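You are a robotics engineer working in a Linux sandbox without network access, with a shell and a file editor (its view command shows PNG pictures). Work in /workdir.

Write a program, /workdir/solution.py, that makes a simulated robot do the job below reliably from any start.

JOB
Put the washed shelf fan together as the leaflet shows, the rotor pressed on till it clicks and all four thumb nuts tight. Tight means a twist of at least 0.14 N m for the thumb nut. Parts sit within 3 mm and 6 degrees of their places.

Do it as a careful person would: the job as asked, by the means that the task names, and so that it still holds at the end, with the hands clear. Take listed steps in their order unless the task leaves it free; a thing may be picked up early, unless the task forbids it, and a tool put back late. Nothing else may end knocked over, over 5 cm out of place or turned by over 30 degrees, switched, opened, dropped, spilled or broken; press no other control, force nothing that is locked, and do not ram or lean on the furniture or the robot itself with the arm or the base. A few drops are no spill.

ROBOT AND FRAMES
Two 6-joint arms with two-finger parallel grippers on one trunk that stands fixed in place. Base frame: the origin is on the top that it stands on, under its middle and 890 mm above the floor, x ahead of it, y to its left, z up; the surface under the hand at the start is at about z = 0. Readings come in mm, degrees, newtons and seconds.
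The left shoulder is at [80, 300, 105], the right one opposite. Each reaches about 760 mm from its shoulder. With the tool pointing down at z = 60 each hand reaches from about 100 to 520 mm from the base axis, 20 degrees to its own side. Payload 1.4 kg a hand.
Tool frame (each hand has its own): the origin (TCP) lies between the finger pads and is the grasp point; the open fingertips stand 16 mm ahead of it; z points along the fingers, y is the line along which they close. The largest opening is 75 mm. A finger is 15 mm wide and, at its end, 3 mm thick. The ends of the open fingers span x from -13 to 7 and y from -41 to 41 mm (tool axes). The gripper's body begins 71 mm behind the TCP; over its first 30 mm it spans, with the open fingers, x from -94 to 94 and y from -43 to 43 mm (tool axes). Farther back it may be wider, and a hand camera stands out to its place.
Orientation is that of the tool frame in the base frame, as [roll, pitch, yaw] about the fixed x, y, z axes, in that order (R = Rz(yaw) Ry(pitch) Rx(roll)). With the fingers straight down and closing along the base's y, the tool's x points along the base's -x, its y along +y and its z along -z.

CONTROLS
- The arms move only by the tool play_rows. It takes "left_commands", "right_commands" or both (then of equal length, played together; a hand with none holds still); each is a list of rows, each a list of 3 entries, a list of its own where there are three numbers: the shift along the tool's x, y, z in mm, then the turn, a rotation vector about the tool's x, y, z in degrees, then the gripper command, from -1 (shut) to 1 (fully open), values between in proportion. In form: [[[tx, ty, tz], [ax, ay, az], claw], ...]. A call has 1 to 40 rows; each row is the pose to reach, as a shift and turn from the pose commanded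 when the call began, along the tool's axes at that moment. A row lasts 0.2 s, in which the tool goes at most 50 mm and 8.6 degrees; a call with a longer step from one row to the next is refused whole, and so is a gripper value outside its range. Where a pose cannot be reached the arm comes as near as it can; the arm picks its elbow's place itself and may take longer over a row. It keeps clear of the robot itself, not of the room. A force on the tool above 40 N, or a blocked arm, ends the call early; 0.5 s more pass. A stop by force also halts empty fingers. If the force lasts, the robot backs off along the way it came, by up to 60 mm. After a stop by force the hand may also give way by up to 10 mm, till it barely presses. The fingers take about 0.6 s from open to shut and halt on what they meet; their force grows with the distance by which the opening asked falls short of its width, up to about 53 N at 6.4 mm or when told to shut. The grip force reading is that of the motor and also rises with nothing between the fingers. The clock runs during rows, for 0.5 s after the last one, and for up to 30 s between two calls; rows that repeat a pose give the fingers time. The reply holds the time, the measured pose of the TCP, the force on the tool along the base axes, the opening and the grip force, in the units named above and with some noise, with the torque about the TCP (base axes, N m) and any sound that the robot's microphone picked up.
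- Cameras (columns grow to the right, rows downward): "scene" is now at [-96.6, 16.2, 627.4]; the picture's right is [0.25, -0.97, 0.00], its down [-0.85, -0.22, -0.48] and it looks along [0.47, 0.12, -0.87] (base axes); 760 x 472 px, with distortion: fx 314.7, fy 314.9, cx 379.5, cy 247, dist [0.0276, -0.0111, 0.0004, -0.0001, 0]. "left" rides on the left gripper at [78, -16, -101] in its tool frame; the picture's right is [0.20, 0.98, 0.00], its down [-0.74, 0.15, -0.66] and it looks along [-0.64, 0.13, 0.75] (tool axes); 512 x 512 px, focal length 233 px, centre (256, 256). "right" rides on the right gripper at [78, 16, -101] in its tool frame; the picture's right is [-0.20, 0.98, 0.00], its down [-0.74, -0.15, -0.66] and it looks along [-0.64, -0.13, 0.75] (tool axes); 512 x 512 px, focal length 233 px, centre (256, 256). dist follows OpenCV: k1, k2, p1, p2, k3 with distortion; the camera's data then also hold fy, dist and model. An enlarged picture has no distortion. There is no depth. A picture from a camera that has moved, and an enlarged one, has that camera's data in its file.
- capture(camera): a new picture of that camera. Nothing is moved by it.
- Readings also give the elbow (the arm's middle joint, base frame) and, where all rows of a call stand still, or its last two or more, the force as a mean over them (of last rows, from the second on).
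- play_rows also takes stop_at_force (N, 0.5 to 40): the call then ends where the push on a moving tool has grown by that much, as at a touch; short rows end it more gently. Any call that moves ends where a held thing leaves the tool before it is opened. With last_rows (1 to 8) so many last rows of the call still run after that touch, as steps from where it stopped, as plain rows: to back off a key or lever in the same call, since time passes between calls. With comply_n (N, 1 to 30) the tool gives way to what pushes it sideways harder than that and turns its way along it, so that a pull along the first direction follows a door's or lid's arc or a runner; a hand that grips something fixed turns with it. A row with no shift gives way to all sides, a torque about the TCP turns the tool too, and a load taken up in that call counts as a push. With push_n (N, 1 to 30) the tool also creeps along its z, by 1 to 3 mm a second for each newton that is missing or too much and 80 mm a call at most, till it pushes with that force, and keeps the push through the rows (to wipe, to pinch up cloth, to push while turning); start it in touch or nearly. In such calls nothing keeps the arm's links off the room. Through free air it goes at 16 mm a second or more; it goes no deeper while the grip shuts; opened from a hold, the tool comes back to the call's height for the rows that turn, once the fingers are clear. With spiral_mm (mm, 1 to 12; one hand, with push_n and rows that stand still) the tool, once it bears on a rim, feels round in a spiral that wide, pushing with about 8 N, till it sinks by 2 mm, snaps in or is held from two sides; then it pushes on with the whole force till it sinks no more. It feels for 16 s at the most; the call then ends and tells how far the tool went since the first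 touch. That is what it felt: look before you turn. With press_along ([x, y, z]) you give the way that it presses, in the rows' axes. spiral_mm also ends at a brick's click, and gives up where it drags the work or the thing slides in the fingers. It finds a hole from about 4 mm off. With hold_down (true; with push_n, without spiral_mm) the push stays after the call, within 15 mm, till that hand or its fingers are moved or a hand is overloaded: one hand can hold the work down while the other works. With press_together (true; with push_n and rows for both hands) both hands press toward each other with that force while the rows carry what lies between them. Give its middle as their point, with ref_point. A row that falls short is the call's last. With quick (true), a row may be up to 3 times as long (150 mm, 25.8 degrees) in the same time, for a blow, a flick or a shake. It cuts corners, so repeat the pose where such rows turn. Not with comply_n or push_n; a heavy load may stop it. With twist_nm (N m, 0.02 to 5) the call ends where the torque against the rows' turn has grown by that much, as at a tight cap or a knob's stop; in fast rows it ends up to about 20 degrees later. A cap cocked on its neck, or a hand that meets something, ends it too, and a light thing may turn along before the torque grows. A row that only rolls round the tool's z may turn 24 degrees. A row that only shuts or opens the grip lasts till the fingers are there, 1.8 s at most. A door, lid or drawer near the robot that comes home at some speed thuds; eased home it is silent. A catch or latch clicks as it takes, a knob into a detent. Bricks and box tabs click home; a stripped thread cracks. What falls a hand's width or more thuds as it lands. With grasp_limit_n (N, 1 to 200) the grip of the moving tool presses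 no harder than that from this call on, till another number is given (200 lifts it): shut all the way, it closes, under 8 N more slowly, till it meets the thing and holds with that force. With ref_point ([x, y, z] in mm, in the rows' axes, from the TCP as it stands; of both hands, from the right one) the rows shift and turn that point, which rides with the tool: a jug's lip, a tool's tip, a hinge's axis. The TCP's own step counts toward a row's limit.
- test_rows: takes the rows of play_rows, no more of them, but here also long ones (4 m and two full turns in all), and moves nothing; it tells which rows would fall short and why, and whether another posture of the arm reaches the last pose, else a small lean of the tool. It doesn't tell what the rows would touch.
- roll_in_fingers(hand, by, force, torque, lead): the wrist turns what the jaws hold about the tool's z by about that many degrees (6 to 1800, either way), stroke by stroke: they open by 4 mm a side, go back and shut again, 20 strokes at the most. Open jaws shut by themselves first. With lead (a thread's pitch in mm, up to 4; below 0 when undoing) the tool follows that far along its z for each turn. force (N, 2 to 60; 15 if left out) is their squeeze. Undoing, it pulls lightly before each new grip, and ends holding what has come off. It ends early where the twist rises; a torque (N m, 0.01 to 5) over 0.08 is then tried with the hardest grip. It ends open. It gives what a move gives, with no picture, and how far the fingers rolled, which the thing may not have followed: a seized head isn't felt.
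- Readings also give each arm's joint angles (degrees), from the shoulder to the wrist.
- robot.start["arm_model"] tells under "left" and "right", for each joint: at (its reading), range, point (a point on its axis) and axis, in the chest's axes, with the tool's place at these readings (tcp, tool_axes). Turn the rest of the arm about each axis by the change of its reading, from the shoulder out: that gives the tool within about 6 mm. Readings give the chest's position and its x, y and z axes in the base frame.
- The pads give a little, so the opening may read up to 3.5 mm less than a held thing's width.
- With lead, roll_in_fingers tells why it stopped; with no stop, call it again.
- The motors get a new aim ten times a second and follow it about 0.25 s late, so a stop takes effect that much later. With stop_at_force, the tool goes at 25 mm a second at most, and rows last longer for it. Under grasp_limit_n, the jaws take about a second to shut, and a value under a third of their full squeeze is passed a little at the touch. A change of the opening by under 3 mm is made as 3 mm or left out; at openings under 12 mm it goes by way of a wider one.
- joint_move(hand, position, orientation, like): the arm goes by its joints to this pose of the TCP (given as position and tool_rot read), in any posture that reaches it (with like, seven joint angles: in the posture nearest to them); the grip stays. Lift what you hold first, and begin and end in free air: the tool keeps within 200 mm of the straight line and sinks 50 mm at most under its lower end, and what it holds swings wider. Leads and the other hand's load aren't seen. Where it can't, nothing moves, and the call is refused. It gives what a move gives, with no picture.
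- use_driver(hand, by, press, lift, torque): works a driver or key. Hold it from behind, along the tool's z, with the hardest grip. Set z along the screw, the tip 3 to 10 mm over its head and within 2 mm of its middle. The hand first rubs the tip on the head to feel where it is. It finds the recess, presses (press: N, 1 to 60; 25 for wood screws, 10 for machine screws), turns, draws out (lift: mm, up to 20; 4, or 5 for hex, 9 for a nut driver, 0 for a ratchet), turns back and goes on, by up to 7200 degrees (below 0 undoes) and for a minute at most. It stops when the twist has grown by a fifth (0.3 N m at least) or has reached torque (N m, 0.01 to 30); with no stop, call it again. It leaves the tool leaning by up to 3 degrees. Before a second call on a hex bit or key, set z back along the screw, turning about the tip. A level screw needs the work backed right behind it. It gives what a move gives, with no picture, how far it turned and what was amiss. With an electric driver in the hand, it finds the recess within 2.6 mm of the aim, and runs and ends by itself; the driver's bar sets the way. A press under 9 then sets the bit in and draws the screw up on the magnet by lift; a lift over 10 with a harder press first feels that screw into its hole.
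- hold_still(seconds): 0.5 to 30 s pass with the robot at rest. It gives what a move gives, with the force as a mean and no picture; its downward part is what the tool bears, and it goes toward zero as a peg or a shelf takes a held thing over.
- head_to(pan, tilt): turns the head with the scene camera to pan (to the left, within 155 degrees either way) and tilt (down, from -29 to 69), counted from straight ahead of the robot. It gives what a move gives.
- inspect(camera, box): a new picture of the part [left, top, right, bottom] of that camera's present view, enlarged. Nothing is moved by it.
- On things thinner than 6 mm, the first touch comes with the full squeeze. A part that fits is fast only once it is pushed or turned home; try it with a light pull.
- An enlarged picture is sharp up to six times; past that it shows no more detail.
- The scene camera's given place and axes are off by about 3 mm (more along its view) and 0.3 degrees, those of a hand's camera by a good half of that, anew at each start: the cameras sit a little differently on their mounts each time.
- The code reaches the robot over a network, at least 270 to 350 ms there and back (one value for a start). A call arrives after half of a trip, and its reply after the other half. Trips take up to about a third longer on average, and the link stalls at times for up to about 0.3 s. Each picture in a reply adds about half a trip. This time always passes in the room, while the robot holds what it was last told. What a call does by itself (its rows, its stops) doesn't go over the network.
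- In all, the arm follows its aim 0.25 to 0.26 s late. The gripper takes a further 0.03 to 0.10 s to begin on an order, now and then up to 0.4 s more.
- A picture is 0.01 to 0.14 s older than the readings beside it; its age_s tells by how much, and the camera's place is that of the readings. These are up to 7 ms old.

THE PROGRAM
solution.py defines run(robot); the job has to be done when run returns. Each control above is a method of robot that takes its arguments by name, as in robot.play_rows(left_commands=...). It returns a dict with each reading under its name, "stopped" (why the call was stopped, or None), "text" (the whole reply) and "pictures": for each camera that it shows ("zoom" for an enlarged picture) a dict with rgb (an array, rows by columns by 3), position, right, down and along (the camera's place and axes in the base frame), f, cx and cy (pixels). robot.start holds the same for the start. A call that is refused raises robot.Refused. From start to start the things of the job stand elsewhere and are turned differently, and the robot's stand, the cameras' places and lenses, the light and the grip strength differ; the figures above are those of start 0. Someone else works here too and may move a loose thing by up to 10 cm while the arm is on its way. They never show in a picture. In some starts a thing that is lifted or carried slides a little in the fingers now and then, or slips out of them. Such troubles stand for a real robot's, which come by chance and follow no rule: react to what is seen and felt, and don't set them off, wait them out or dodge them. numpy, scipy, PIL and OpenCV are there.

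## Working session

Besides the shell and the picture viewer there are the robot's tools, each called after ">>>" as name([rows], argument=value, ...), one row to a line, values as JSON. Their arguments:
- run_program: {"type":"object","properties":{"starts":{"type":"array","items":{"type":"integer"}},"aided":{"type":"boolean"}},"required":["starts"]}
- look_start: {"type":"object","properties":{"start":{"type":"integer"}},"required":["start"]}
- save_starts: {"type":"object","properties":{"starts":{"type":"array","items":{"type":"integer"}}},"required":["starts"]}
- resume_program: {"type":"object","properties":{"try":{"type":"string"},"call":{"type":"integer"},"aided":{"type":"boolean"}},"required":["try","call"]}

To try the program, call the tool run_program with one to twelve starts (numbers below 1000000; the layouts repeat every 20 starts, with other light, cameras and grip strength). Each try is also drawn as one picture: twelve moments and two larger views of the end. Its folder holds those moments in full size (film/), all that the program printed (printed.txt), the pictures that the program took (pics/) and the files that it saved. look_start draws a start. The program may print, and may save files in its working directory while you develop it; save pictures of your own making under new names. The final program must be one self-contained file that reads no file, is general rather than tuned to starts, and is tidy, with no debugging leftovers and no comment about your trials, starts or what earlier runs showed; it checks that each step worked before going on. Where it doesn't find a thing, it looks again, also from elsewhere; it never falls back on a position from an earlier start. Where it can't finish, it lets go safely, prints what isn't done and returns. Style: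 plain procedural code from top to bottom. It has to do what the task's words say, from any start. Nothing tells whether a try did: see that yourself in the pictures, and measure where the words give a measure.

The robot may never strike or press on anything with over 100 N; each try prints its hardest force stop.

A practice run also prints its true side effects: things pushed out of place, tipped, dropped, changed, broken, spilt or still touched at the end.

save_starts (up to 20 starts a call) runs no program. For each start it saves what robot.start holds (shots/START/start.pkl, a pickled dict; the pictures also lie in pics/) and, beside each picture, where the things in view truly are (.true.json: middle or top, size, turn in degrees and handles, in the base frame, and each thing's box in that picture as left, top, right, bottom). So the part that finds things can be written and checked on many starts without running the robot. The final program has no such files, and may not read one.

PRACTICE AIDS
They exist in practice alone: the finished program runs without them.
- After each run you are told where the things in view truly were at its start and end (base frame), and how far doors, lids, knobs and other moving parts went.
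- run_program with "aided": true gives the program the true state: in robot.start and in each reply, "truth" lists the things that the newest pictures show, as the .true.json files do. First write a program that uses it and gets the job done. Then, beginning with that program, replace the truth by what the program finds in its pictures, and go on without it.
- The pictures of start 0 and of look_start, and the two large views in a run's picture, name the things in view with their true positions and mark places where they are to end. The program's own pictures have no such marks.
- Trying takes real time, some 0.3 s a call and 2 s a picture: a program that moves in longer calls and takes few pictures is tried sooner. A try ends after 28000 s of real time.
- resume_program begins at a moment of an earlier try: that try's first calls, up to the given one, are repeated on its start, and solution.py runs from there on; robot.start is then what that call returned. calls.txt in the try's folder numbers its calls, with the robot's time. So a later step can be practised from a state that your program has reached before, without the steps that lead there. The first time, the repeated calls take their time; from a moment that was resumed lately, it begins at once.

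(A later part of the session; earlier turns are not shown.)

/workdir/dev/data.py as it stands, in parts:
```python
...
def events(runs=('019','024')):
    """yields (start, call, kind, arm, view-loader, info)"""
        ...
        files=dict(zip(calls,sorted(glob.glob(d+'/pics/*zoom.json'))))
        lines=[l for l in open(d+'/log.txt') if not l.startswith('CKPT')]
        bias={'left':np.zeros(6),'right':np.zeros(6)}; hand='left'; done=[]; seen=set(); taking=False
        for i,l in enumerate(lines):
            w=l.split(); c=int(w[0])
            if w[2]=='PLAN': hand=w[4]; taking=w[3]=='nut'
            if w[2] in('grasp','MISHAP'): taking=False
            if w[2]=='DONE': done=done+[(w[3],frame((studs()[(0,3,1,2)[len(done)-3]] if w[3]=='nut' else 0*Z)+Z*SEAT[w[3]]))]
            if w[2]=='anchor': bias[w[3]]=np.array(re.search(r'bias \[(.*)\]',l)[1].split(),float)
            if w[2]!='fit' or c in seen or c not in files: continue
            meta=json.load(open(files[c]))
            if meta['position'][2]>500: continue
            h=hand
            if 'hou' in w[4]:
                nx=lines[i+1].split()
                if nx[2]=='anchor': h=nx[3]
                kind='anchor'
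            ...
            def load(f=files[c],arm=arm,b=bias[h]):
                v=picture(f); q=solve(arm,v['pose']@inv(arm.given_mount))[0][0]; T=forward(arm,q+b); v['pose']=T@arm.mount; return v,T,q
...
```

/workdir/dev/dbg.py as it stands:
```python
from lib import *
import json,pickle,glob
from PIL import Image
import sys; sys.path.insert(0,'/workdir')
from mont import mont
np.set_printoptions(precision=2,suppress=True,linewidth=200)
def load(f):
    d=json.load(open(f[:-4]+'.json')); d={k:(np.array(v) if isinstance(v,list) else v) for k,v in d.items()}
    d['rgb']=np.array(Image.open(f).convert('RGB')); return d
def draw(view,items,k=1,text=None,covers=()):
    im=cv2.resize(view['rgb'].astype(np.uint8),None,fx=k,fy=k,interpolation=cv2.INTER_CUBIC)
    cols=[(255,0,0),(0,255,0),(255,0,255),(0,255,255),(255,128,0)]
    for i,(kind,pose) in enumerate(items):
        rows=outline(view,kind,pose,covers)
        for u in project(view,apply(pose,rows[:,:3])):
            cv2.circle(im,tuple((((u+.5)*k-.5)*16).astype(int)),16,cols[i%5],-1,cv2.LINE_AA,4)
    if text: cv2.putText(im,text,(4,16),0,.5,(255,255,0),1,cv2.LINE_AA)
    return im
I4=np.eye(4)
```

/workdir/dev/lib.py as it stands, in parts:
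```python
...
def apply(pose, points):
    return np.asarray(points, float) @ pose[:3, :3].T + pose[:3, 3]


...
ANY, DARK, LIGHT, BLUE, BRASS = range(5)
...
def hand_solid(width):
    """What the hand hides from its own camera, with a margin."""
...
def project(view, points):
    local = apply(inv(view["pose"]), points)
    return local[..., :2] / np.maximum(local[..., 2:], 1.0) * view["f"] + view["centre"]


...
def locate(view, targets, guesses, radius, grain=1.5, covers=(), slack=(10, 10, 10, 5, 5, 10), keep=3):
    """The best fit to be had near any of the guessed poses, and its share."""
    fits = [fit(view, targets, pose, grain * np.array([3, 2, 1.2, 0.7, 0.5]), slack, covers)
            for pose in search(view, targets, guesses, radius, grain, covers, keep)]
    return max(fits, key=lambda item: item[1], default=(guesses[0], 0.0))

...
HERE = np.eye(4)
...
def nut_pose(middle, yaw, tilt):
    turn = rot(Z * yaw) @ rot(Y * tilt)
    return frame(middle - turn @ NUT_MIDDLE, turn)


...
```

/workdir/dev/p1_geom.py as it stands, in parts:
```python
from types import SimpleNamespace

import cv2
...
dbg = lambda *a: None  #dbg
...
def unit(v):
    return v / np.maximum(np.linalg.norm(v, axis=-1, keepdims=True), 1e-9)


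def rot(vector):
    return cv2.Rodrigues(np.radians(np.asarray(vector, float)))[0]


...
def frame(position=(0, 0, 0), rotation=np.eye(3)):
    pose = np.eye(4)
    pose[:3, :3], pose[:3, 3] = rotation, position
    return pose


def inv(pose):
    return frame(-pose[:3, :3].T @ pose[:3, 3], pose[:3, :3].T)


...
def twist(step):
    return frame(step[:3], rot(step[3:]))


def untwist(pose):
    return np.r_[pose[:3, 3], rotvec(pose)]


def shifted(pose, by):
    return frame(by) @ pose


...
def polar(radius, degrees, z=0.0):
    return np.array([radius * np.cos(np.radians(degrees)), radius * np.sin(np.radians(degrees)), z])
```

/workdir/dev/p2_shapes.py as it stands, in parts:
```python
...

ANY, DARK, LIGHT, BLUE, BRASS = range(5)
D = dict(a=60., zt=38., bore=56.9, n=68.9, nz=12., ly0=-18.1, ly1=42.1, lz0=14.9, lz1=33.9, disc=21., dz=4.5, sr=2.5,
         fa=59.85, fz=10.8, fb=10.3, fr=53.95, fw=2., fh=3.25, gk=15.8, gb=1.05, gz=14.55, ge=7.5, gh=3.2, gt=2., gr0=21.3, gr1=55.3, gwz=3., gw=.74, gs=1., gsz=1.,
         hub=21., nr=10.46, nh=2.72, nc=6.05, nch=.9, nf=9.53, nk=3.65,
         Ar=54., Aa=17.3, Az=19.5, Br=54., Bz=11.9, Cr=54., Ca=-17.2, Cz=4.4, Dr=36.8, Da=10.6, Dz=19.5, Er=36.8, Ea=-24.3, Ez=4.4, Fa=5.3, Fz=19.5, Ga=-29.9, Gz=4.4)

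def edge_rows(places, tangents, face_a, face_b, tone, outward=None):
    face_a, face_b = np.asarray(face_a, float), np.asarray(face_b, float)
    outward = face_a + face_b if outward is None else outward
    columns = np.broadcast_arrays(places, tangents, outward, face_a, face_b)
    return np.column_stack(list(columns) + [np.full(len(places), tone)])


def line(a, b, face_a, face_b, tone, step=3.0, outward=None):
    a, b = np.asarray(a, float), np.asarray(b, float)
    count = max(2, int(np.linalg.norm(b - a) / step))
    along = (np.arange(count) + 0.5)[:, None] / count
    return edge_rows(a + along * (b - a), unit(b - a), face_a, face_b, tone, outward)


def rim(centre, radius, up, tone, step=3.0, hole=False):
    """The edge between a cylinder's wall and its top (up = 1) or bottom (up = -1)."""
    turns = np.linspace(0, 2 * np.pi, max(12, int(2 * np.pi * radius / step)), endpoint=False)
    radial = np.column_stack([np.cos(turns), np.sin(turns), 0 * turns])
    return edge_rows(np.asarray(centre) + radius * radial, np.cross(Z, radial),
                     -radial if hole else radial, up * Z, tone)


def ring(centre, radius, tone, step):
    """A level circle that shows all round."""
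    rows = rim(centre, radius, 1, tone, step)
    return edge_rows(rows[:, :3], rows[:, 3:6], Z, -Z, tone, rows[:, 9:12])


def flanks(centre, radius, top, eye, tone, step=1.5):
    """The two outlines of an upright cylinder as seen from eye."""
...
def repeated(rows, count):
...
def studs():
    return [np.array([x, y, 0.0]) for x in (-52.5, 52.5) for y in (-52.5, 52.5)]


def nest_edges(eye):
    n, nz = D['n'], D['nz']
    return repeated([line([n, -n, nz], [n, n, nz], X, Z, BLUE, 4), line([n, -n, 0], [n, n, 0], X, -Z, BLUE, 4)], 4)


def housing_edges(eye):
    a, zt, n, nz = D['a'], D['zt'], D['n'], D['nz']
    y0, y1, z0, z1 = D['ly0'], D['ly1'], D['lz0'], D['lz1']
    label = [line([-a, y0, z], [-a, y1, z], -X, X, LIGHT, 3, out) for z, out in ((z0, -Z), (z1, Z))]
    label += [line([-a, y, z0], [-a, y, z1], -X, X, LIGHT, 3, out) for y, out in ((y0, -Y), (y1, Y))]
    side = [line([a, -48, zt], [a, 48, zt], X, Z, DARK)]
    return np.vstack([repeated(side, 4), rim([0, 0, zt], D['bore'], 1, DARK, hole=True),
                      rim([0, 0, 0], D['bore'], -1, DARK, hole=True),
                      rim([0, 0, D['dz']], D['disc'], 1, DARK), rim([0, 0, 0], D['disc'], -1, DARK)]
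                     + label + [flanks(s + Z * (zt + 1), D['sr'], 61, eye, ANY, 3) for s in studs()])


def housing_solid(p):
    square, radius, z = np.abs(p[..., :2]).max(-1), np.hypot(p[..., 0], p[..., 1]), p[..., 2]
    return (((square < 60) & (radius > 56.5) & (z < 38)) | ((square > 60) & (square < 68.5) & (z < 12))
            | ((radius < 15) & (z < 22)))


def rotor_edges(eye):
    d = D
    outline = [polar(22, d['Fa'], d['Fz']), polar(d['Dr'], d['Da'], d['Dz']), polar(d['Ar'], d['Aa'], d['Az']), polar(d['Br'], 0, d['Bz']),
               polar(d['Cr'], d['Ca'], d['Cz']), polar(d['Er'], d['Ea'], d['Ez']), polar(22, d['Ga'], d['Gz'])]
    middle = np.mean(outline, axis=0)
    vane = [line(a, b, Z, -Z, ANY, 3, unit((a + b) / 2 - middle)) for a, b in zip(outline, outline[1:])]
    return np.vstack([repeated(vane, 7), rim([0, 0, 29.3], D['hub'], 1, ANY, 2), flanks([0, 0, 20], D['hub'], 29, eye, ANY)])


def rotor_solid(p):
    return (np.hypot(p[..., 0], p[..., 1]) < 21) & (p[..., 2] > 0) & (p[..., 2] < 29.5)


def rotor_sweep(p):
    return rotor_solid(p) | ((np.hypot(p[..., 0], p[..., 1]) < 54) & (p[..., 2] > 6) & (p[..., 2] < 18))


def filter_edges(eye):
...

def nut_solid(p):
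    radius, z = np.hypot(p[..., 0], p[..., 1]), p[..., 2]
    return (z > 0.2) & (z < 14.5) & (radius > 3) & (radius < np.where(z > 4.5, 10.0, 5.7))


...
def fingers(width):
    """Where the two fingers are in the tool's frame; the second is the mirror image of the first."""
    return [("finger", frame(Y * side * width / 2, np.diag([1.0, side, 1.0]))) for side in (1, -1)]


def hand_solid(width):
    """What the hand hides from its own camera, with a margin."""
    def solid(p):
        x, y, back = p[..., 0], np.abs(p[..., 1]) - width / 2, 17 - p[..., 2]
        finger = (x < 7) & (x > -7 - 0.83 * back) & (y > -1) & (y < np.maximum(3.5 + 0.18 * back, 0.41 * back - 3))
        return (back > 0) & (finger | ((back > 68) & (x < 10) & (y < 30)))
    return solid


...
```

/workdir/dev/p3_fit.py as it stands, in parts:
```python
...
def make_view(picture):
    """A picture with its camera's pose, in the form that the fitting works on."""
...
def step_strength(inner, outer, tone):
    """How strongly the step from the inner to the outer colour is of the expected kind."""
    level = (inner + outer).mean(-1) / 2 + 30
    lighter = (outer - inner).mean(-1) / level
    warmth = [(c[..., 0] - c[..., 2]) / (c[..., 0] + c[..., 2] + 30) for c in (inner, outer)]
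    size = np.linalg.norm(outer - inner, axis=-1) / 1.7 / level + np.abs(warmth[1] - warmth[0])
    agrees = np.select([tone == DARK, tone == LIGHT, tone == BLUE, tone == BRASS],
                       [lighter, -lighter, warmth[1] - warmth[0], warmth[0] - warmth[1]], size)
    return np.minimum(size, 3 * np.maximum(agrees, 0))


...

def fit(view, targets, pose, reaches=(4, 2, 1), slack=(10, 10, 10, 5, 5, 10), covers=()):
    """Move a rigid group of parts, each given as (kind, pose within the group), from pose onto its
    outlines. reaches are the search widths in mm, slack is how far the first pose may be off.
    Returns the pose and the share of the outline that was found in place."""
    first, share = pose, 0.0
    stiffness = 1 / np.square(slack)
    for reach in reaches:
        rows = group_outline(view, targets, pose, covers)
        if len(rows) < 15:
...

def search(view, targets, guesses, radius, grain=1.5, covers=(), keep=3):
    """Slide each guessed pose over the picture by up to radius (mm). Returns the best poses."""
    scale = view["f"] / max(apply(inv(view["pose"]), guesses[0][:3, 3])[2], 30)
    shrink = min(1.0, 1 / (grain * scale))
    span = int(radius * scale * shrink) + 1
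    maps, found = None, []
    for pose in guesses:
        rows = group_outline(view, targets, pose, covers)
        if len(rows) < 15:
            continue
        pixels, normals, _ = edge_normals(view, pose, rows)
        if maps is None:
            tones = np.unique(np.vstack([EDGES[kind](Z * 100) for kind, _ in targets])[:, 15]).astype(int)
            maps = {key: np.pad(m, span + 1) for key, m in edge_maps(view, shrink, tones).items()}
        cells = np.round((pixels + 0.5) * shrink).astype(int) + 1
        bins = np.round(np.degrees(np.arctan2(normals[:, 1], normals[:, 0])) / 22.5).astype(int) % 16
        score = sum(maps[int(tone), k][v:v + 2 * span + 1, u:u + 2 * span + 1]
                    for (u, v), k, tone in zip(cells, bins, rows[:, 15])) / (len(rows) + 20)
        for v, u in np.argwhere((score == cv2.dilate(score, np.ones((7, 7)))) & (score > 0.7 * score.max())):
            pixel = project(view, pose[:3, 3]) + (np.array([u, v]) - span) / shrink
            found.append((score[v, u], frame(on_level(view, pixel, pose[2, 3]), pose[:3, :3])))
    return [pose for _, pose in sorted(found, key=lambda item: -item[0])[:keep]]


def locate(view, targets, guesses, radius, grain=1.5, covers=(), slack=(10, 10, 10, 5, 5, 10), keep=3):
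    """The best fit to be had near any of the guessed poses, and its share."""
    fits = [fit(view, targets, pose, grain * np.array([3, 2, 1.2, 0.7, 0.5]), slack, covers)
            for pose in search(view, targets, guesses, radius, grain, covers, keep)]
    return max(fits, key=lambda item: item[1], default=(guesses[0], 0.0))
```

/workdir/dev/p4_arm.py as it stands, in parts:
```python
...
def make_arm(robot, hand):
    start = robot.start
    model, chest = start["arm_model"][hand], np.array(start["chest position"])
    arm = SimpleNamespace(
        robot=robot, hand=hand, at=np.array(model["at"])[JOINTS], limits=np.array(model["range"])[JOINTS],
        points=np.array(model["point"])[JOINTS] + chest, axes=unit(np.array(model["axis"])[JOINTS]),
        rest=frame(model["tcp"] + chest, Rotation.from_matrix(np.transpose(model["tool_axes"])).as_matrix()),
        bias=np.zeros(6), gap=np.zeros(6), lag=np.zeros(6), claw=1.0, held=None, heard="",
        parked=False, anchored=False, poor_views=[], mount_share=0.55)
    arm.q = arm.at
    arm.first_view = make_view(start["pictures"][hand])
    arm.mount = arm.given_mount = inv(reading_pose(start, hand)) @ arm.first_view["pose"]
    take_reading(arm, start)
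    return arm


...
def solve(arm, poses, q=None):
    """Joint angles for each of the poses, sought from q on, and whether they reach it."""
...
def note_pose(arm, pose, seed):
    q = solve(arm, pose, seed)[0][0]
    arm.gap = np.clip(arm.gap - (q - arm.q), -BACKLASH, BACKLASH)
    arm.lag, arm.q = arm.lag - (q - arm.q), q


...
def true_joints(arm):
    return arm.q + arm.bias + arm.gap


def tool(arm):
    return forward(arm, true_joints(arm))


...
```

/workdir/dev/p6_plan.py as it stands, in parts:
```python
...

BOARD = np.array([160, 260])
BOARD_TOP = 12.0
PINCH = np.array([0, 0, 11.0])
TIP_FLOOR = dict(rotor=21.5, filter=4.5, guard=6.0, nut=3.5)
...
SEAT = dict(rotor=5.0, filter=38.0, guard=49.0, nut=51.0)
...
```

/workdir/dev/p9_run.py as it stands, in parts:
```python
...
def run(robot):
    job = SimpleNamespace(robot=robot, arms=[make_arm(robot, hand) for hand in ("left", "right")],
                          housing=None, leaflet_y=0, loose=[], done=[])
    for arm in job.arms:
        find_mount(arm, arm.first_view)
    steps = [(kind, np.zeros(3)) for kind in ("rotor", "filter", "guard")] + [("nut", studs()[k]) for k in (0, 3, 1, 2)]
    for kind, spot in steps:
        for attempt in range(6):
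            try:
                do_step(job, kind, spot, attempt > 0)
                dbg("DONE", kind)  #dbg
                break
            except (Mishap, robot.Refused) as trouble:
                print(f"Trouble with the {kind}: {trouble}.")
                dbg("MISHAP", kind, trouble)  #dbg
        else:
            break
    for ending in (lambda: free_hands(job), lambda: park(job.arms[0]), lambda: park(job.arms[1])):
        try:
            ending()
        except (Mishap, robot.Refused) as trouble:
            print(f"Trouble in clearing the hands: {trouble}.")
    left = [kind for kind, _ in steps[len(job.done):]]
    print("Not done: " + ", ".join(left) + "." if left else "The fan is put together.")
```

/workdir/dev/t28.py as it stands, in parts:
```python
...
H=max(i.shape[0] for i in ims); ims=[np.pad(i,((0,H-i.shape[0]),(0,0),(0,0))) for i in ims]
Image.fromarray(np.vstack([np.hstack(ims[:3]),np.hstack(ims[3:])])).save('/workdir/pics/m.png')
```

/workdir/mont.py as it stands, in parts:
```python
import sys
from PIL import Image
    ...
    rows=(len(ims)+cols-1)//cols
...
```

```bash
cd /workdir/dev; cat > t30.py <<'E'
from data import *
from dbg import draw
from multiprocessing import Pool
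cv2.setNumThreads(1)
np.set_printoptions(precision=2,suppress=True,linewidth=200)
N=pickle.load(open('nuts.pkl','rb')); N=[o for i,o in enumerate(N) if o['start']!='63' or i%4==0]
def strength(c1,c2):
    def f(inner, outer, tone):
        level = (inner + outer).mean(-1) / 2 + c1
        lighter = (outer - inner).mean(-1) / level
        warmth = [(c[..., 0] - c[..., 2]) / (c[..., 0] + c[..., 2] + c2) for c in (inner, outer)]
        size = np.linalg.norm(outer - inner, axis=-1) / 1.7 / level + np.abs(warmth[1] - warmth[0])
        agrees = np.select([tone == DARK, tone == LIGHT, tone == BLUE, tone == BRASS], [lighter, -lighter, warmth[1] - warmth[0], warmth[0] - warmth[1]], size)
        return np.minimum(size, 3 * np.maximum(agrees, 0))
    return f
V=[(30,30,0),(30,30,1),(60,80,0),(60,80,1)]
def one(i):
    o=N[i]; out=[]
    for c1,c2,bl in V:
        lib.step_strength=strength(c1,c2)
        v=dict(o['view']); v['rgb']=v['rgb'].astype(np.float32); mid=o['mid']
        scale=v['f']/np.linalg.norm(mid-v['pose'][:3,3])
        if bl: v['rgb']=cv2.GaussianBlur(v['rgb'],(0,0),.17*scale)
        ways = [[nut_pose(mid, 0, 0)], [nut_pose(mid, 0, 180)], [nut_pose(mid, yaw, 90) for yaw in range(0, 360, 20)]]
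        out.append([locate(v,[('nut',HERE)],g,14,.6,[(hand_solid(33),o['T'])],(8,8,8,3,3,1))[1] for g in ways])
    return np.array(out),scale
if __name__=='__main__':
    R=Pool(2).map(one,range(len(N))); S=np.array([r[1] for r in R]); R=np.array([r[0] for r in R]); np.save('/tmp/R.npy',R)
    lab=R.mean(1).argmax(1); good=R[:,0].max(1)>.6
    print('scales',np.percentile(S,[0,25,50,75,100]))
    for k,v in enumerate(V):
        print(v)
        for c in range(3):
            m=(lab==c)&good; own=R[m,k,c]; oth=np.delete(R[m,k],c,1).max(1)
            print('   class',c,m.sum(),'own',np.percentile(own,[0,10,50]),'margin',np.percentile(own-oth,[0,3,10,50]))
    for i in np.flatnonzero((lab==1)&good): print(N[i]['start'],N[i]['n'],R[i].ravel())
E
time python t30.py
```

```text
scales [5.2  6.11 6.89 7.52 9.59]
(30, 30, 0)
   class 0 151 own [0.66 0.86 0.96] margin [0.02 0.05 0.17 0.29]
   class 1 9 own [0.69 0.81 0.9 ] margin [0.03 0.04 0.06 0.13]
   class 2 22 own [0.6  0.62 0.78] margin [0.02 0.1  0.16 0.22]
(30, 30, 1)
   class 0 151 own [0.71 0.8  0.92] margin [0.11 0.15 0.25 0.33]
   class 1 9 own [0.48 0.59 0.85] margin [-0.16 -0.11  0.01  0.08]
   class 2 22 own [0.53 0.54 0.67] margin [0.06 0.08 0.12 0.24]
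(60, 80, 0)
   class 0 151 own [0.67 0.82 0.94] margin [0.12 0.15 0.25 0.33]
   class 1 9 own [0.59 0.67 0.88] margin [0.06 0.07 0.08 0.12]
   class 2 22 own [0.52 0.58 0.71] margin [0.02 0.07 0.13 0.22]
(60, 80, 1)
   class 0 151 own [0.61 0.74 0.9 ] margin [0.13 0.16 0.19 0.33]
   class 1 9 own [0.47 0.59 0.83] margin [0.06 0.06 0.07 0.1 ]
   class 2 22 own [0.49 0.51 0.68] margin [0.09 0.12 0.13 0.26]
42 101 [0.41 0.84 0.4  0.39 0.48 0.43 0.4  0.59 0.42 0.39 0.47 0.41]
42 104 [0.76 0.9  0.47 0.73 0.81 0.44 0.75 0.88 0.43 0.68 0.78 0.41]
42 105 [0.78 0.89 0.57 0.77 0.85 0.48 0.76 0.87 0.52 0.7  0.83 0.63]
62 100 [0.77 0.96 0.48 0.75 0.88 0.46 0.76 0.91 0.46 0.75 0.84 0.46]
62 103 [0.79 0.93 0.43 0.67 0.89 0.38 0.78 0.93 0.42 0.68 0.88 0.44]
62 106 [0.79 0.85 0.48 0.71 0.79 0.37 0.7  0.83 0.44 0.71 0.79 0.4 ]
71 100 [0.66 0.69 0.59 0.78 0.62 0.52 0.63 0.69 0.57 0.53 0.62 0.45]
71 103 [0.83 0.96 0.58 0.8  0.93 0.49 0.84 0.95 0.55 0.78 0.93 0.5 ]
71 106 [0.87 0.96 0.53 0.8  0.91 0.48 0.85 0.93 0.43 0.79 0.9  0.39]
real	2m5.585s
user	4m2.673s
sys	0m2.129s
```

```bash
cd /workdir/dev; cat > t31.py <<'E'
from t30 import *
R=np.load('/tmp/R.npy'); lab=R.mean(1).argmax(1)
lib.step_strength=strength(60,80)
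ims=[]
for i in np.flatnonzero((lab==2)|(R[:,2].max(1)<.62)):
    o=N[i]; v=dict(o['view']); v['rgb']=v['rgb'].astype(np.float32); mid=o['mid']; cov=[(hand_solid(33),o['T'])]
    P,s=locate(v,[('nut',HERE)],[nut_pose(mid, yaw, 90) for yaw in range(0, 360, 20)],14,.6,cov,(8,8,8,3,3,1))
    P2,s2=locate(v,[('nut',HERE)],[nut_pose(mid, yaw, 90) for yaw in range(0, 360, 20)],14,1,cov,(15,15,15,8,8,1),5)
    P2,s2=fit(v,[('nut',HERE)],P2,(1.2,.7,.4,.3),(8,8,8,5,5,1),cov)
    im=draw(v,[('nut',P2)],covers=cov); c=project(v,apply(P2,NUT_MIDDLE)).astype(int)+130
    im=np.pad(im,((130,130),(130,130),(0,0)))[max(c[1]-120,0):,max(c[0]-120,0):][:240,:240]; im=cv2.resize(im,(180,180))
    cv2.putText(im,f"{o['start']}:{o['n']} {s:.2f} {s2:.2f}",(2,12),0,.42,(255,255,0),1,cv2.LINE_AA); ims.append(im)
while len(ims)%7: ims.append(ims[0]*0)
Image.fromarray(np.vstack([np.hstack(ims[k:k+7]) for k in range(0,len(ims),7)])).save('/workdir/pics/m.png')
E
python t31.py
```

```text
(no output)
```

View /workdir/pics/m.png

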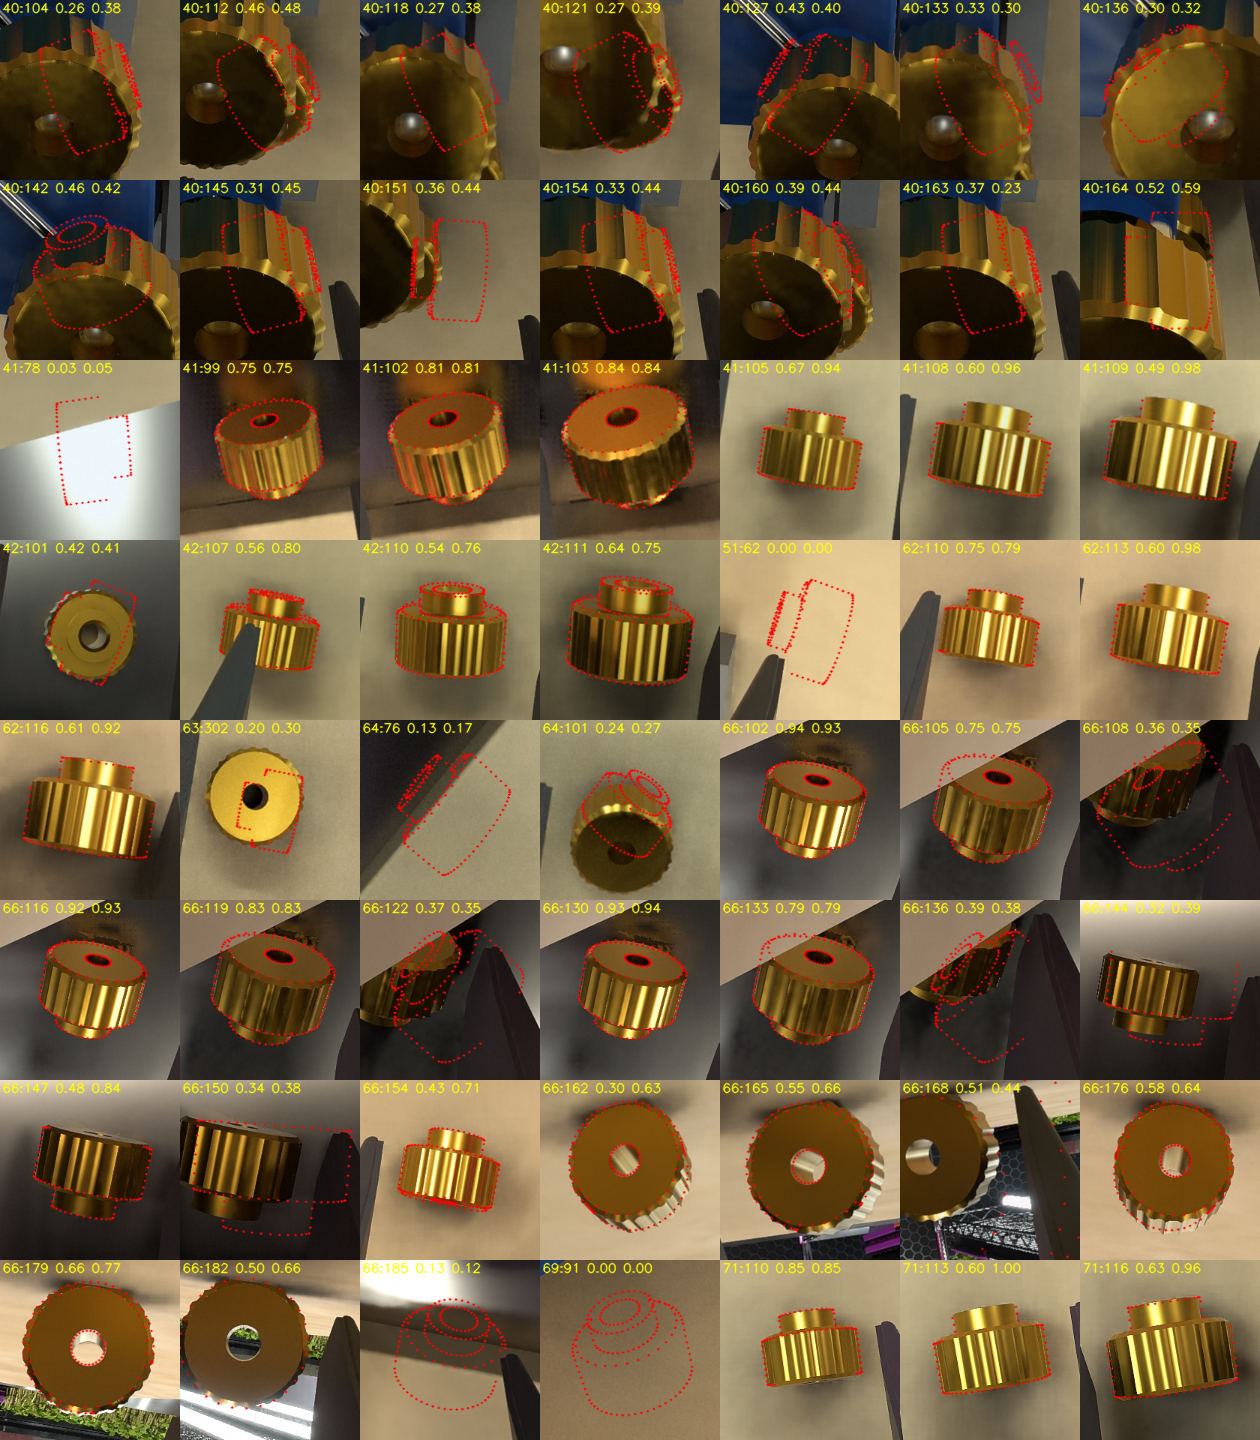

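```bash
cd /workdir/runs; grep -h "rests" 024_start*/log.txt 019*/log.txt | sed 's/.*rests//' | tr -d '[]' | awk '{printf "%s ", $3}'; echo; grep -h " seen" 024_start*/log.txt | sed 's/.*seen//' | tr -d '[]' | awk '{printf "%s:%s:%s ", substr($1,1,1),$2,$8}'; echo; grep -n "press\|play_rows" 024_start66/log.txt | head -14 | cut -c1-220;  grep -n "press" 024_start62/log.txt | cut -c1-200; grep -h "press" 024_start*/log.txt | grep -i "snap\|click" | cut -c1-200
```

```text
1.1 1.9 0.2 1.4 0.3 0.9 0.3 0.1 -0.8 -0.7 1.9 0.3 0.1 0.4 1.8 0.6 0.8 -2.1 1.5 -2.5 -0. 1.7 0.1 0.9 -0.3 0.6 -0.2 -0.3 1.8 0.4 2.9 0. -0.9 -0.2 2.9 0.4 1.2 0.5 -1.1 -7.3 -1.4 1.1 0.1 0.6 -0.2 -0.5 -0.2 0.8 1.6 0.6 0.5 1.7 0.6 0.5 0.2 0.5 -0.8 -0. 1.3 0.4 1.9 -1.1 -2.4 -2. 1.8 0.2 0.8 -2.6 -1.3 -0.1 -1.1 1.2 0.7 0.2 -1.7 -1.3 -0.6 1.6 1.4 1.6 0.1 1.7 -1.8 -1.4 -0.5 
r:0.92:6.2 r:0.91:6.5 f:0.89:38. g:0.26:46.9 r:0.9:6.5 f:0.85:38.5 g:0.81:49.1 n:0.94:56.9 n:0.9:51.9 n:0.91:55.8 n:0.89:51.8 n:0.91:55.5 n:0.73:51.6 n:0.95:56.2 n:0.87:53. r:0.92:6.7 f:0.84:38.3 g:0.8:49. n:0.95:55.8 n:0.75:52.4 n:0.21:53.9 n:0.25:53.8 n:0.21:53.7 n:0.28:53.5 n:0.22:54.3 r:0.85:7.3 f:0.81:37.8 g:0.72:49.4 n:0.93:56.1 n:0.75:53. n:0.22:53.7 n:0.91:56.1 n:0.79:51.7 n:0.89:54.4 n:0.78:51.7 n:0.93:55.4 n:0.88:51.6 r:0.91:6. f:0.87:38.3 g:0.84:49.2 n:0.93:56.2 n:0.9:52.4 n:0.89:56.5 n:0.86:52.6 n:0.94:55.2 n:0.96:52.3 n:0.99:56.5 n:0.94:52.9 r:0.9:6.6 r:0.91:5.4 f:0.86:38.3 g:0.79:49.3 n:0.92:55.6 n:0.91:52.5 n:0.91:56.3 n:0.86:52.2 n:0.92:55.4 n:0.77:51.9 n:0.36:52.7 n:0.3:53.2 n:0.28:54.9 n:0.31:53.4 n:0.3:54.6 :: :: :: :: :: :: r:0.91:5.9 f:0.81:37.9 g:0.82:49. n:0.86:56.6 n:0.94:52.6 n:0.91:55.6 n:0.9:51.2 n:0.32:52.9 n:0.34:52.9 r:0.92:6.2 f:0.84:37.8 g:0.81:48.8 n:0.96:56.9 n:0.81:52.2 n:0.89:56.2 n:0.94:52.4 n:0.28:53.4 n:0.95:56.2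 n:0.81:51.9 n:0.95:55.9 n:0.97:52.2 r:0.88:6.2 f:0.85:37.5 g:0.83:48.7 n:0.33:53.6 n:0.35:52.7 n:0.29:53.1 n:0.3:53.9 n:0.29:54. r:0.94:6.3 f:0.86:38. g:0.78:49.2 n:0.98:55.8 n:0.81:52.5 n:0.89:56.3 n:0.93:51.6 n:0.93:55.8 n:0.78:52.3 n:0.94:55.7 n:0.96:51.8 
58:  47   81.8    press 0 [-0.6 -0.1 -2.2 -0.2 -0.  -0.2] [-0.5  0.2  2.9] 
59:  48   83.5    press 7 [-0.5 -0.2 -1.7 -0.  -0.6  0.1] [-0.3  0.5  6.6] 
60:  49   85.2    press 14 [-0.1 -0.2 -1.5 -0.  -0.8  0.2] [3.5 2.8 9.9] 
61:  50   86.8    press 21 [-0.  -0.4 -1.1  0.  -1.3  0.1] [ 4.   2.3 13.3] 
62:  51   88.6    press 28 [-0.1 -0.1 -0.6 -0.1 -1.6  0.1] [ 2.4  2.4 16. ] 
63:  52   90.2    press 35 [ 0.1 -0.1 -0.2 -0.1 -2.   0.2] [ 1.8  1.3 18.3] 
64:  53   91.9    press 42 [ 0.5 -0.2  0.6 -0.  -2.3  0.1] [ 2.1  1.6 20.7] 
65:  54   93.1    [play_rows] stopped in row 2 (right hand): the force on the tool passed its limit at 40 N (the readings are from after the stop); the commanded pose is now the measured one ['heard: snap']
61:  51   93.0    press 0 [-0.9  0.1 -2.2  0.   0.   0.1] [1.  1.5 3.6] 
62:  52   94.7    press 7 [-0.8  0.3 -1.8 -0.1 -0.4 -0. ] [2.6 2.9 7.1] 
63:  53   96.4    press 14 [-0.7 -0.1 -1.1  0.  -1.  -0. ] [1.2 0.9 9.3] 
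64:  54   98.0    press 21 [-0.7  0.2 -0.7 -0.1 -1.2 -0. ] [-0.5 -0.6 11.2] 
65:  55   99.7    press 28 [-0.7  0.2 -0.3 -0.  -1.5  0. ] [ 1.   1.4 16.8] 
66:  56  101.4    press 35 [-0.7  0.1  0.  -0.  -2.2 -0. ] [-0.6  0.9 17.2] 
68:  57  103.0    press 42 [-0.4  0.1  1.3 -0.  -2.6 -0.1] [ 0.3  0.  20.5] heard: snap
  66  116.2    press 35 [ 0.2  0.4  1.5 -0.1 -2.   0. ] [ 1.8  1.5 18.7] heard: snap
  54  102.1    press 35 [ 0.4  0.2  1.3 -0.  -1.7  0. ] [ 0.8  1.  20.6] heard: snap
  57  103.0    press 42 [-0.4  0.1  1.3 -0.  -2.6 -0.1] [ 0.3  0.  20.5] heard: snap
  57   90.6    press 42 [-1.2 -0.1  2.1 -0.  -2.5  0. ] [ 0.1 -1.  21.4] heard: snap
  52   95.9    press 35 [-0.3 -0.   0.8  0.  -2.1 -0. ] [ 1.9 -0.7 19.9] heard: snap
  54   94.6    press 42 [-0.6  0.5  1.4 -0.1 -2.3 -0. ] [ 0.3  0.9 21.3] heard: snap
  60  100.2    press 42 [ 0.8 -0.2  1.   0.1 -2.3  0. ] [ 0.3 -2.7 22.1] heard: snap
  50   90.8    press 42 [ 0.  -0.1  2.   0.  -2.5 -0.1] [-0.5 -0.2 21. ] heard: snap
  72  112.8    press 49 [ 0.9  0.5  1.3 -0.  -2.9  0.1] [-1.  -1.1 24.3] heard: snap
  51   89.7    press 42 [ 0.6  0.   1.5  0.1 -2.5 -0. ] [ 0.3  0.2 22.2] heard: snap
```

```bash
cd /workdir/dev; python - <<'E'
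import re
def sub(f,a,b,cnt=1):
    s=open(f).read(); assert s.count(a)>=1,(f,a); 
    if cnt==1: assert s.count(a)==1,(f,a,s.count(a))
    open(f,'w').write(s.replace(a,b))
sub('p1_geom.py','from types import SimpleNamespace\n','from functools import partial\nfrom itertools import product\nfrom types import SimpleNamespace\n')
s=open('p2_shapes.py').read()
s=s[:s.index('D = dict(')]+'\n\n'+s[s.index('def edge_rows'):]
a,b=s.index('def nest_edges'),s.index('def nut_solid')
s=s[:a]+'''def nest_edges(eye):
    return repeated([line([68.9, -68.9, z], [68.9, 68.9, z], X, face, BLUE, 4) for z, face in ((12, Z), (0, -Z))], 4)


def housing_edges(eye):
    label = [line([-60, -18.1, z], [-60, 42.1, z], -X, X, LIGHT, 3, out) for z, out in ((14.9, -Z), (33.9, Z))]
    label += [line([-60, y, 14.9], [-60, y, 33.9], -X, X, LIGHT, 3, out) for y, out in ((-18.1, -Y), (42.1, Y))]
    sides = repeated([line([60, -48, 38], [60, 48, 38], X, Z, DARK)], 4)
    bore = [rim(Z * 38, 56.9, 1, DARK, hole=True), rim(Z * 0, 56.9, -1, DARK, hole=True)]
    motor = [rim(Z * 4.5, 21, 1, DARK), rim(Z * 0, 21, -1, DARK)]
    return np.vstack([sides] + bore + motor + label + [flanks(stud + Z * 39, 2.5, 61, eye, ANY, 3) for stud in studs()])


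def housing_solid(p):
    square, radius, z = np.abs(p[..., :2]).max(-1), np.hypot(p[..., 0], p[..., 1]), p[..., 2]
    return (((square < 60) & (radius > 56.5) & (z < 38)) | ((square > 60) & (square < 68.5) & (z < 12))
            | ((radius < 15) & (z < 22)))


def board_solid(p):
    return (np.abs(p[..., :2]) < BOARD).all(-1) & (p[..., 2] < -3) & (p[..., 2] > -BOARD_TOP)


def rotor_edges(eye):
    corners = [polar(*corner) for corner in ((22, 5.3, 19.5), (36.8, 10.6, 19.5), (54, 17.3, 19.5), (54, 0, 11.9),
                                             (54, -17.2, 4.4), (36.8, -24.3, 4.4), (22, -29.9, 4.4))]
    middle = np.mean(corners, axis=0)
    vane = [line(a, b, Z, -Z, ANY, 3, unit((a + b) / 2 - middle)) for a, b in zip(corners, corners[1:])]
    return np.vstack([repeated(vane, 7), rim(Z * 29.3, 21, 1, ANY, 2), flanks(Z * 20, 21, 29, eye, ANY)])


def rotor_solid(p):
    return (np.hypot(p[..., 0], p[..., 1]) < 21) & (p[..., 2] > 0) & (p[..., 2] < 29.5)


def rotor_sweep(p):
    return rotor_solid(p) | ((np.hypot(p[..., 0], p[..., 1]) < 54) & (p[..., 2] > 6) & (p[..., 2] < 18))


def filter_edges(eye):
    side = [line([59.85, -59.85, z], [59.85, 59.85, z], X, face, BLUE) for z, face in ((10.8, Z), (0, -Z))]
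    bar = [line([4, 2 * way, 10.3], [51, 2 * way, 10.3], way * Y, Z, BLUE) for way in (1, -1)]
    hole = rim([52.5, 52.5, 10.8], 3.25, 1, LIGHT, 1.5, hole=True)
    hole[:, 9:12] = -Z
    return np.vstack([repeated(side + bar + [hole], 4), rim(Z * 10.8, 53.95, 1, BLUE, hole=True)])


def filter_solid(p):
    return (np.abs(p[..., :2]).max(-1) < 60.3) & (p[..., 2] > 0) & (p[..., 2] < 10.5)


def knob_edges(eye, step=2.5):
    """The guard without its wires, which are too much alike to start a fit from."""
    return np.vstack([repeated([rim([52.5, 52.5, 2], 7.5, 1, ANY, step)], 4), rim(Z * 14.05, 15.8, 1, DARK, step),
                      rim(Z * 1.05, 15.8, -1, DARK, step), flanks(Z * 2, 15.8, 13, eye, DARK, step)])


def guard_edges(eye):
    rows = [knob_edges(eye, 1.5), repeated([rim([52.5, 52.5, 2], 3.2, 1, ANY, 1.2, hole=True)], 4)]
    spokes = repeated([line(polar(18, 45, 1), polar(65, 45, 1), Z, Z, ANY, 5)], 4)
    wires = np.vstack([rim(Z * 3, radius, 1, ANY, 9) for radius in (34.9, 41.7, 48.5, 55.3)] + [spokes])
    toward = unit(eye - wires[:, :3])
    across = unit(np.cross(wires[:, 3:6], toward))
    for side in (-1, 1):
        rows.append(edge_rows(wires[:, :3] + side * 0.74 * across, wires[:, 3:6], toward, -toward, ANY, side * across))
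    return np.vstack(rows)


def guard_solid(p):
    return (np.hypot(p[..., 0], p[..., 1]) < 15.5) & (p[..., 2] > 1) & (p[..., 2] < 14)


def nut_edges(eye):
    rows = [rim(Z * 14.1, 10.46, 1, BRASS, 1.2), rim(Z * 4.9, 10.46, -1, BRASS, 1.2),
            flanks(Z * 5, 10.46, 14, eye, BRASS, 1.2), flanks(Z * 0, 6.05, 4, eye, ANY, 1.2)]
    if eye[2] > 25:
        rows += [ring(Z * 15, 9.53, ANY, 2.0), ring(Z * 15, 2.72, DARK, 0.6)]
    if eye[2] < -10:
        collar = np.vstack([ring(Z * z, 6.05, ANY, 1.0) for z in (0, 4)])
        rows += [ring(Z * 4, 9.53, ANY, 2.0), ring(Z * 0, 3.65, ANY, 0.8), collar[collar[:, 6:9] @ unit(eye) > 0.1]]
    if unit(eye)[2] > -0.7:
        rows.append(rim(Z * 0, 6.05, -1, ANY, 1.2))
    return np.vstack(rows)


'''+s[b:]
s=s.replace('ANY, DARK, LIGHT, BLUE, BRASS = range(5)\n','ANY, DARK, LIGHT, BLUE, BRASS = range(5)\nBOARD = np.array([160, 260])\nBOARD_TOP = 12.0\n')
a=s.index('def hand_solid')
s=s[:a]+'''def hand_solid(width, p):
    """What the hand hides from its own camera, with a margin."""
    x, y, back = p[..., 0], np.abs(p[..., 1]) - width / 2, 17 - p[..., 2]
    finger = (x < 7) & (x > -7 - 0.83 * back) & (y > -1) & (y < np.maximum(3.5 + 0.18 * back, 0.41 * back - 3))
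    return (back > 0) & (finger | ((back > 68) & (x < 10) & (y < 30)))


EDGES = dict(finger=finger_edges, nest=nest_edges, housing=housing_edges, rotor=rotor_edges,
             filter=filter_edges, knob=knob_edges, guard=guard_edges, nut=nut_edges)
SOLID = dict(finger=finger_solid, nest=housing_solid, housing=housing_solid, rotor=rotor_solid,
             filter=filter_solid, knob=guard_solid, guard=guard_solid, nut=nut_solid)
HIDES = dict(SOLID, rotor=rotor_sweep)

'''
s=re.sub(r'\n{4,}','\n\n\n',s)
open('p2_shapes.py','w').write(s)
sub('p6_plan.py','BOARD = np.array([160, 260])\nBOARD_TOP = 12.0\n','')
sub('p3_fit.py','/ 2 + 30\n','/ 2 + 60\n'); sub('p3_fit.py','c[..., 2] + 30)','c[..., 2] + 80)')
s=open('p3_fit.py').read(); a=s.index('def locate')
s=s[:a]+'''def rough_shapes(targets):
    """The shapes to start a fit with. The housing has play in its nest, so the nest only helps to find it."""
    nest = [("nest", place) for kind, place in targets if kind == "housing"]
    return [("knob" if kind == "guard" else kind, place) for kind, place in targets] + nest


def locate(view, targets, guesses, radius, grain=1.5, covers=(), slack=(5, 5, 5, 1, 1, 2), keep=4):
    """The best fit to be had within radius of any of the guessed poses, and its share."""
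    rough, eye = rough_shapes(targets), view["pose"][:3, 3]
    if radius > 0.07 * np.linalg.norm(guesses[0][:3, 3] - eye):
        guesses = [shifted(pose, unit(pose[:3, 3] - eye) * radius * way) for way in (0, -0.4, 0.4) for pose in guesses]
    fits = []
    for pose in search(view, rough, guesses, radius, 1.8 * grain, covers, keep):
        pose = fit(view, rough, pose, np.minimum(grain * np.array([7, 5, 3.5, 2.5]), radius), np.multiply(slack, 3), covers)[0]
        fits.append(fit(view, targets, pose, grain * np.array([2.5, 1.8, 1.2, 0.8, 0.5]), slack, covers))
    return max(fits, key=lambda item: item[1], default=(guesses[0], 0.0))

'''
s=s.replace('def fit(view, targets, pose, reaches=(4, 2, 1), slack=(10, 10, 10, 5, 5, 10), covers=()):','def fit(view, targets, pose, reaches, slack, covers):')
s=s.replace('def search(view, targets, guesses, radius, grain=1.5, covers=(), keep=3):','def search(view, targets, guesses, radius, grain, covers, keep):')
open('p3_fit.py','w').write(s)
E
cat > p5_look.py <<'E'
# ---------------------------------------------------------------- looking with a hand's camera

HERE = np.eye(4)
RADIUS = dict(housing=100, rotor=56, filter=86, guard=83, nut=13)
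HEIGHT = dict(housing=64, rotor=30, filter=11, guard=17, nut=15)
GRAIN = dict(rotor=1.5, filter=1.5, guard=1.2, nut=0.6)


def bounds(kind, pose, extra=0.0):
    return apply(pose, [polar(RADIUS[kind] + extra, a, z) for a in range(0, 360, 45) for z in (0, HEIGHT[kind])])


def turned(pose, yaws):
    return [pose @ frame(rotation=rot(Z * yaw)) for yaw in yaws]


def wobbled(pose, by):
    return [pose @ frame(rotation=rot(turn)) for turn in product((0, -by, by), repeat=3)]


def zoom_box(view, points, least):
    """The box of the full picture that holds these points and has the picture's own shape."""
    pixels = np.clip(project(view, points), 0, view["size"])
    share = min(1.0, max(least, ((pixels.max(0) - pixels.min(0)) / view["size"]).max()))
    half = share * view["size"] / 2
    middle = np.clip((pixels.max(0) + pixels.min(0)) / 2, half, view["size"] - half)
    return np.round(np.r_[middle - half, middle + half]).astype(int).tolist()


def look(arm, points):
    """An enlarged picture of the hand's camera that shows these points."""
    lens = dict(arm.first_view, pose=tool(arm) @ arm.mount)
    view = make_view(arm.robot.inspect(camera=arm.hand, box=zoom_box(lens, points, 0.22))["pictures"]["zoom"])
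    note_pose(arm, view["pose"] @ inv(arm.given_mount), arm.q)
    view["pose"] = tool(arm) @ arm.mount
    return view


def own_covers(arm):
    return [(partial(hand_solid, arm.width), tool(arm))]


def fan_covers(job):
    """What the board, the housing and the parts on it hide."""
    return ([(board_solid, job.housing), (housing_solid, job.housing)]
            + [(HIDES[kind], job.housing @ place) for kind, place in job.done])


def fan_shapes(parts):
    return [("housing", HERE)] + [(kind, place) for kind, place in parts if kind in ("filter", "guard")]


def find_mount(arm):
    """Correct the camera's place on the hand by where it sees the open fingers."""
    view = dict(arm.first_view, pose=tool(arm) @ arm.given_mount)
    pose, share = locate(view, fingers(arm.width), [tool(arm)], 6, 0.6, slack=(2, 2, 2, 0.05, 0.05, 0.05))
    if share > 0.5:
        arm.mount = inv(pose) @ view["pose"]


def anchor(job, arm, radius, added=()):
    """Correct the arm's joint offsets by where its camera sees the fan, with any parts just added.
    Returns whether it was seen."""
    view = look(arm, bounds("housing", job.housing, radius / 3))
    parts = job.done + list(added)
    covers = own_covers(arm) + [(HIDES[kind], job.housing @ place) for kind, place in parts if kind in ("rotor", "nut")]
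    if arm.held:
        covers.append((HIDES[arm.held.kind], tool(arm) @ arm.held.in_hand))
    pose, share = locate(view, fan_shapes(parts), [job.housing], radius, covers=covers)
    if share < 0.45:
        return False
    q = true_joints(arm)
    arm.bias = arm.bias + solve(arm, job.housing @ inv(pose) @ tool(arm), q)[0][0] - q
    dbg("   anchor", arm.hand, untwist(inv(job.housing) @ pose), "bias", arm.bias)  #dbg
    return True


def see_held(arm):
    """Measure how the held part sits in the fingers, where it may have slid. Returns whether it was seen."""
    part = arm.held
    pose = tool(arm) @ part.in_hand
    view = look(arm, bounds(part.kind, pose, 6))
    slid = [tool(arm) @ frame(PINCH, rot(Y * pitch)) @ frame(-PINCH) @ part.in_hand for pitch in (-18, -9, 9, 18)]
    for guesses, radius in (([pose], 4), (turned(pose, (0, -4, 4)) + slid, 12)):
        found, share = locate(view, [(part.kind, HERE)], guesses, radius, GRAIN[part.kind], own_covers(arm), (2,) * 6)
        if share > 0.55:
            part.in_hand = inv(tool(arm)) @ found
            return True
    return False

E
python - <<'E'
def sub(f,a,b):
    s=open(f).read(); assert s.count(a)==1,(f,a,s.count(a)); open(f,'w').write(s.replace(a,b))
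import os; os.chdir('/workdir/dev')
sub('p4_arm.py','parked=False, anchored=False, poor_views=[], mount_share=0.55)','parked=False, anchored=False, poor_views=[])')
sub('p9_run.py','find_mount(arm, arm.first_view)','find_mount(arm)')
E
sh mk.sh
cat > t27.py <<'E'
from data import *
from multiprocessing import Pool
import time,sys
cv2.setNumThreads(1)
np.set_printoptions(precision=2,suppress=True,linewidth=200)
E=[e for e in events() if e.kind=='anchor']
def covers_of(e,T):
    return [(partial(hand_solid,19),T),(partial(hand_solid,33),T)]+[(HIDES[k],e.job.housing@p) for k,p in e.done if k in('rotor','nut')]+[(nut_solid,T@frame(PINCH+Z*8,rot(Y*180)))]
EE=[e for e in E if e.share>.5 and e.start!='61'][::4]+[e for e in E if e.share<=.5 and e.start in('68','70','65')][:14]
def one(i):
    e=EE[i]; v,T,q=e.load(); cov=covers_of(e,T); rng=np.random.default_rng(i)
    off=np.array(re.search(r'\[(.*)\]',e.line)[1].split(),float)
    tg=fan_shapes([(k,frame(Z*SEAT[k])) for k in('filter','guard') if k[:3] in e.name])
    res=[locate(v,tg,[e.job.housing@twist(off)],8,covers=cov)+(0,)] if e.share>.5 else [locate(v,tg,[e.job.housing],40,covers=cov)+(0,)]; P=res[0][0]
    tips=np.array(studs())+Z*64
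    for sp,sr,rad in ((2,.4,10),(6,1,28),(10,2,40)):
        G=P@twist(np.clip(rng.normal(size=6),-2,2)*np.repeat([sp,sr],3))
        t0=time.time(); res.append(locate(v,tg,[G],rad,covers=cov)+(time.time()-t0,))
    B,sb,_=max(res,key=lambda r:r[1])
    return [(np.linalg.norm(apply(Q,tips)-apply(B,tips),axis=1).mean(),s,t,sb) for Q,s,t in res]
if __name__=='__main__':
    R=np.array(Pool(2).map(one,range(len(EE))))
    for nm in ('hou+nes','fil+hou+nes','fil+gua+hou+nes'):
      m=np.array([e.name==nm for e in EE]); print(nm,'best share',np.percentile(R[m,0,3],[0,10,50]))
      for k in range(4):
        ok=R[:,k,0]<1.2
        print('  ok %d/%d'%((ok&m).sum(),m.sum()),'err 50/90 ',np.percentile(R[m,k,0],[50,90]),'t %.1f'%R[m,k,2].mean(),'bad',[(EE[j].start,EE[j].n,round(R[j,k,0].item(),1),round(R[j,k,1].item(),2),round(R[j,k,3].item(),2)) for j in np.flatnonzero(~ok&m)][:8])
    print(R[-14:,0,1])
E
time python t27.py
```

```text
hou+nes best share [0.51 0.55 0.76]
  ok 24/25 err 50/90  [0.02 0.1 ] t 0.0 bad [('68', 29, 2.0, 0.45, 0.51)]
  ok 24/25 err 50/90  [0.01 0.06] t 0.2 bad [('68', 29, 2.1, 0.44, 0.51)]
  ok 25/25 err 50/90  [0.   0.06] t 0.4 bad []
  ok 22/25 err 50/90  [0.02 2.01] t 0.4 bad [('62', 29, 3.2, 0.54, 0.54), ('66', 32, 6.6, 0.46, 0.83), ('68', 29, 4.4, 0.48, 0.51)]
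fil+hou+nes best share [0.71 0.74 0.77]
  ok 12/12 err 50/90  [0.04 0.18] t 0.0 bad []
  ok 12/12 err 50/90  [0.02 0.08] t 0.2 bad []
  ok 12/12 err 50/90  [0.02 0.04] t 0.7 bad []
  ok 12/12 err 50/90  [0.01 0.07] t 0.8 bad []
fil+gua+hou+nes best share [0.51 0.57 0.63]
  ok 67/67 err 50/90  [0.03 0.22] t 0.0 bad []
  ok 67/67 err 50/90  [0.05 0.43] t 0.3 bad []
  ok 67/67 err 50/90  [0.02 0.23] t 1.0 bad []
  ok 63/67 err 50/90  [0.04 0.49] t 1.1 bad [('41', 59, 16.0, 0.49, 0.66), ('62', 94, 19.3, 0.29, 0.68), ('64', 65, 9.6, 0.32, 0.51), ('71', 64, 12.0, 0.46, 0.68)]
[0.59 0.52 0.59 0.58 0.58 0.57 0.64 0.63 0.56 0.62 0.59 0.57 0.62 0.57]
real	2m12.187s
user	4m3.071s
sys	0m0.661s
```

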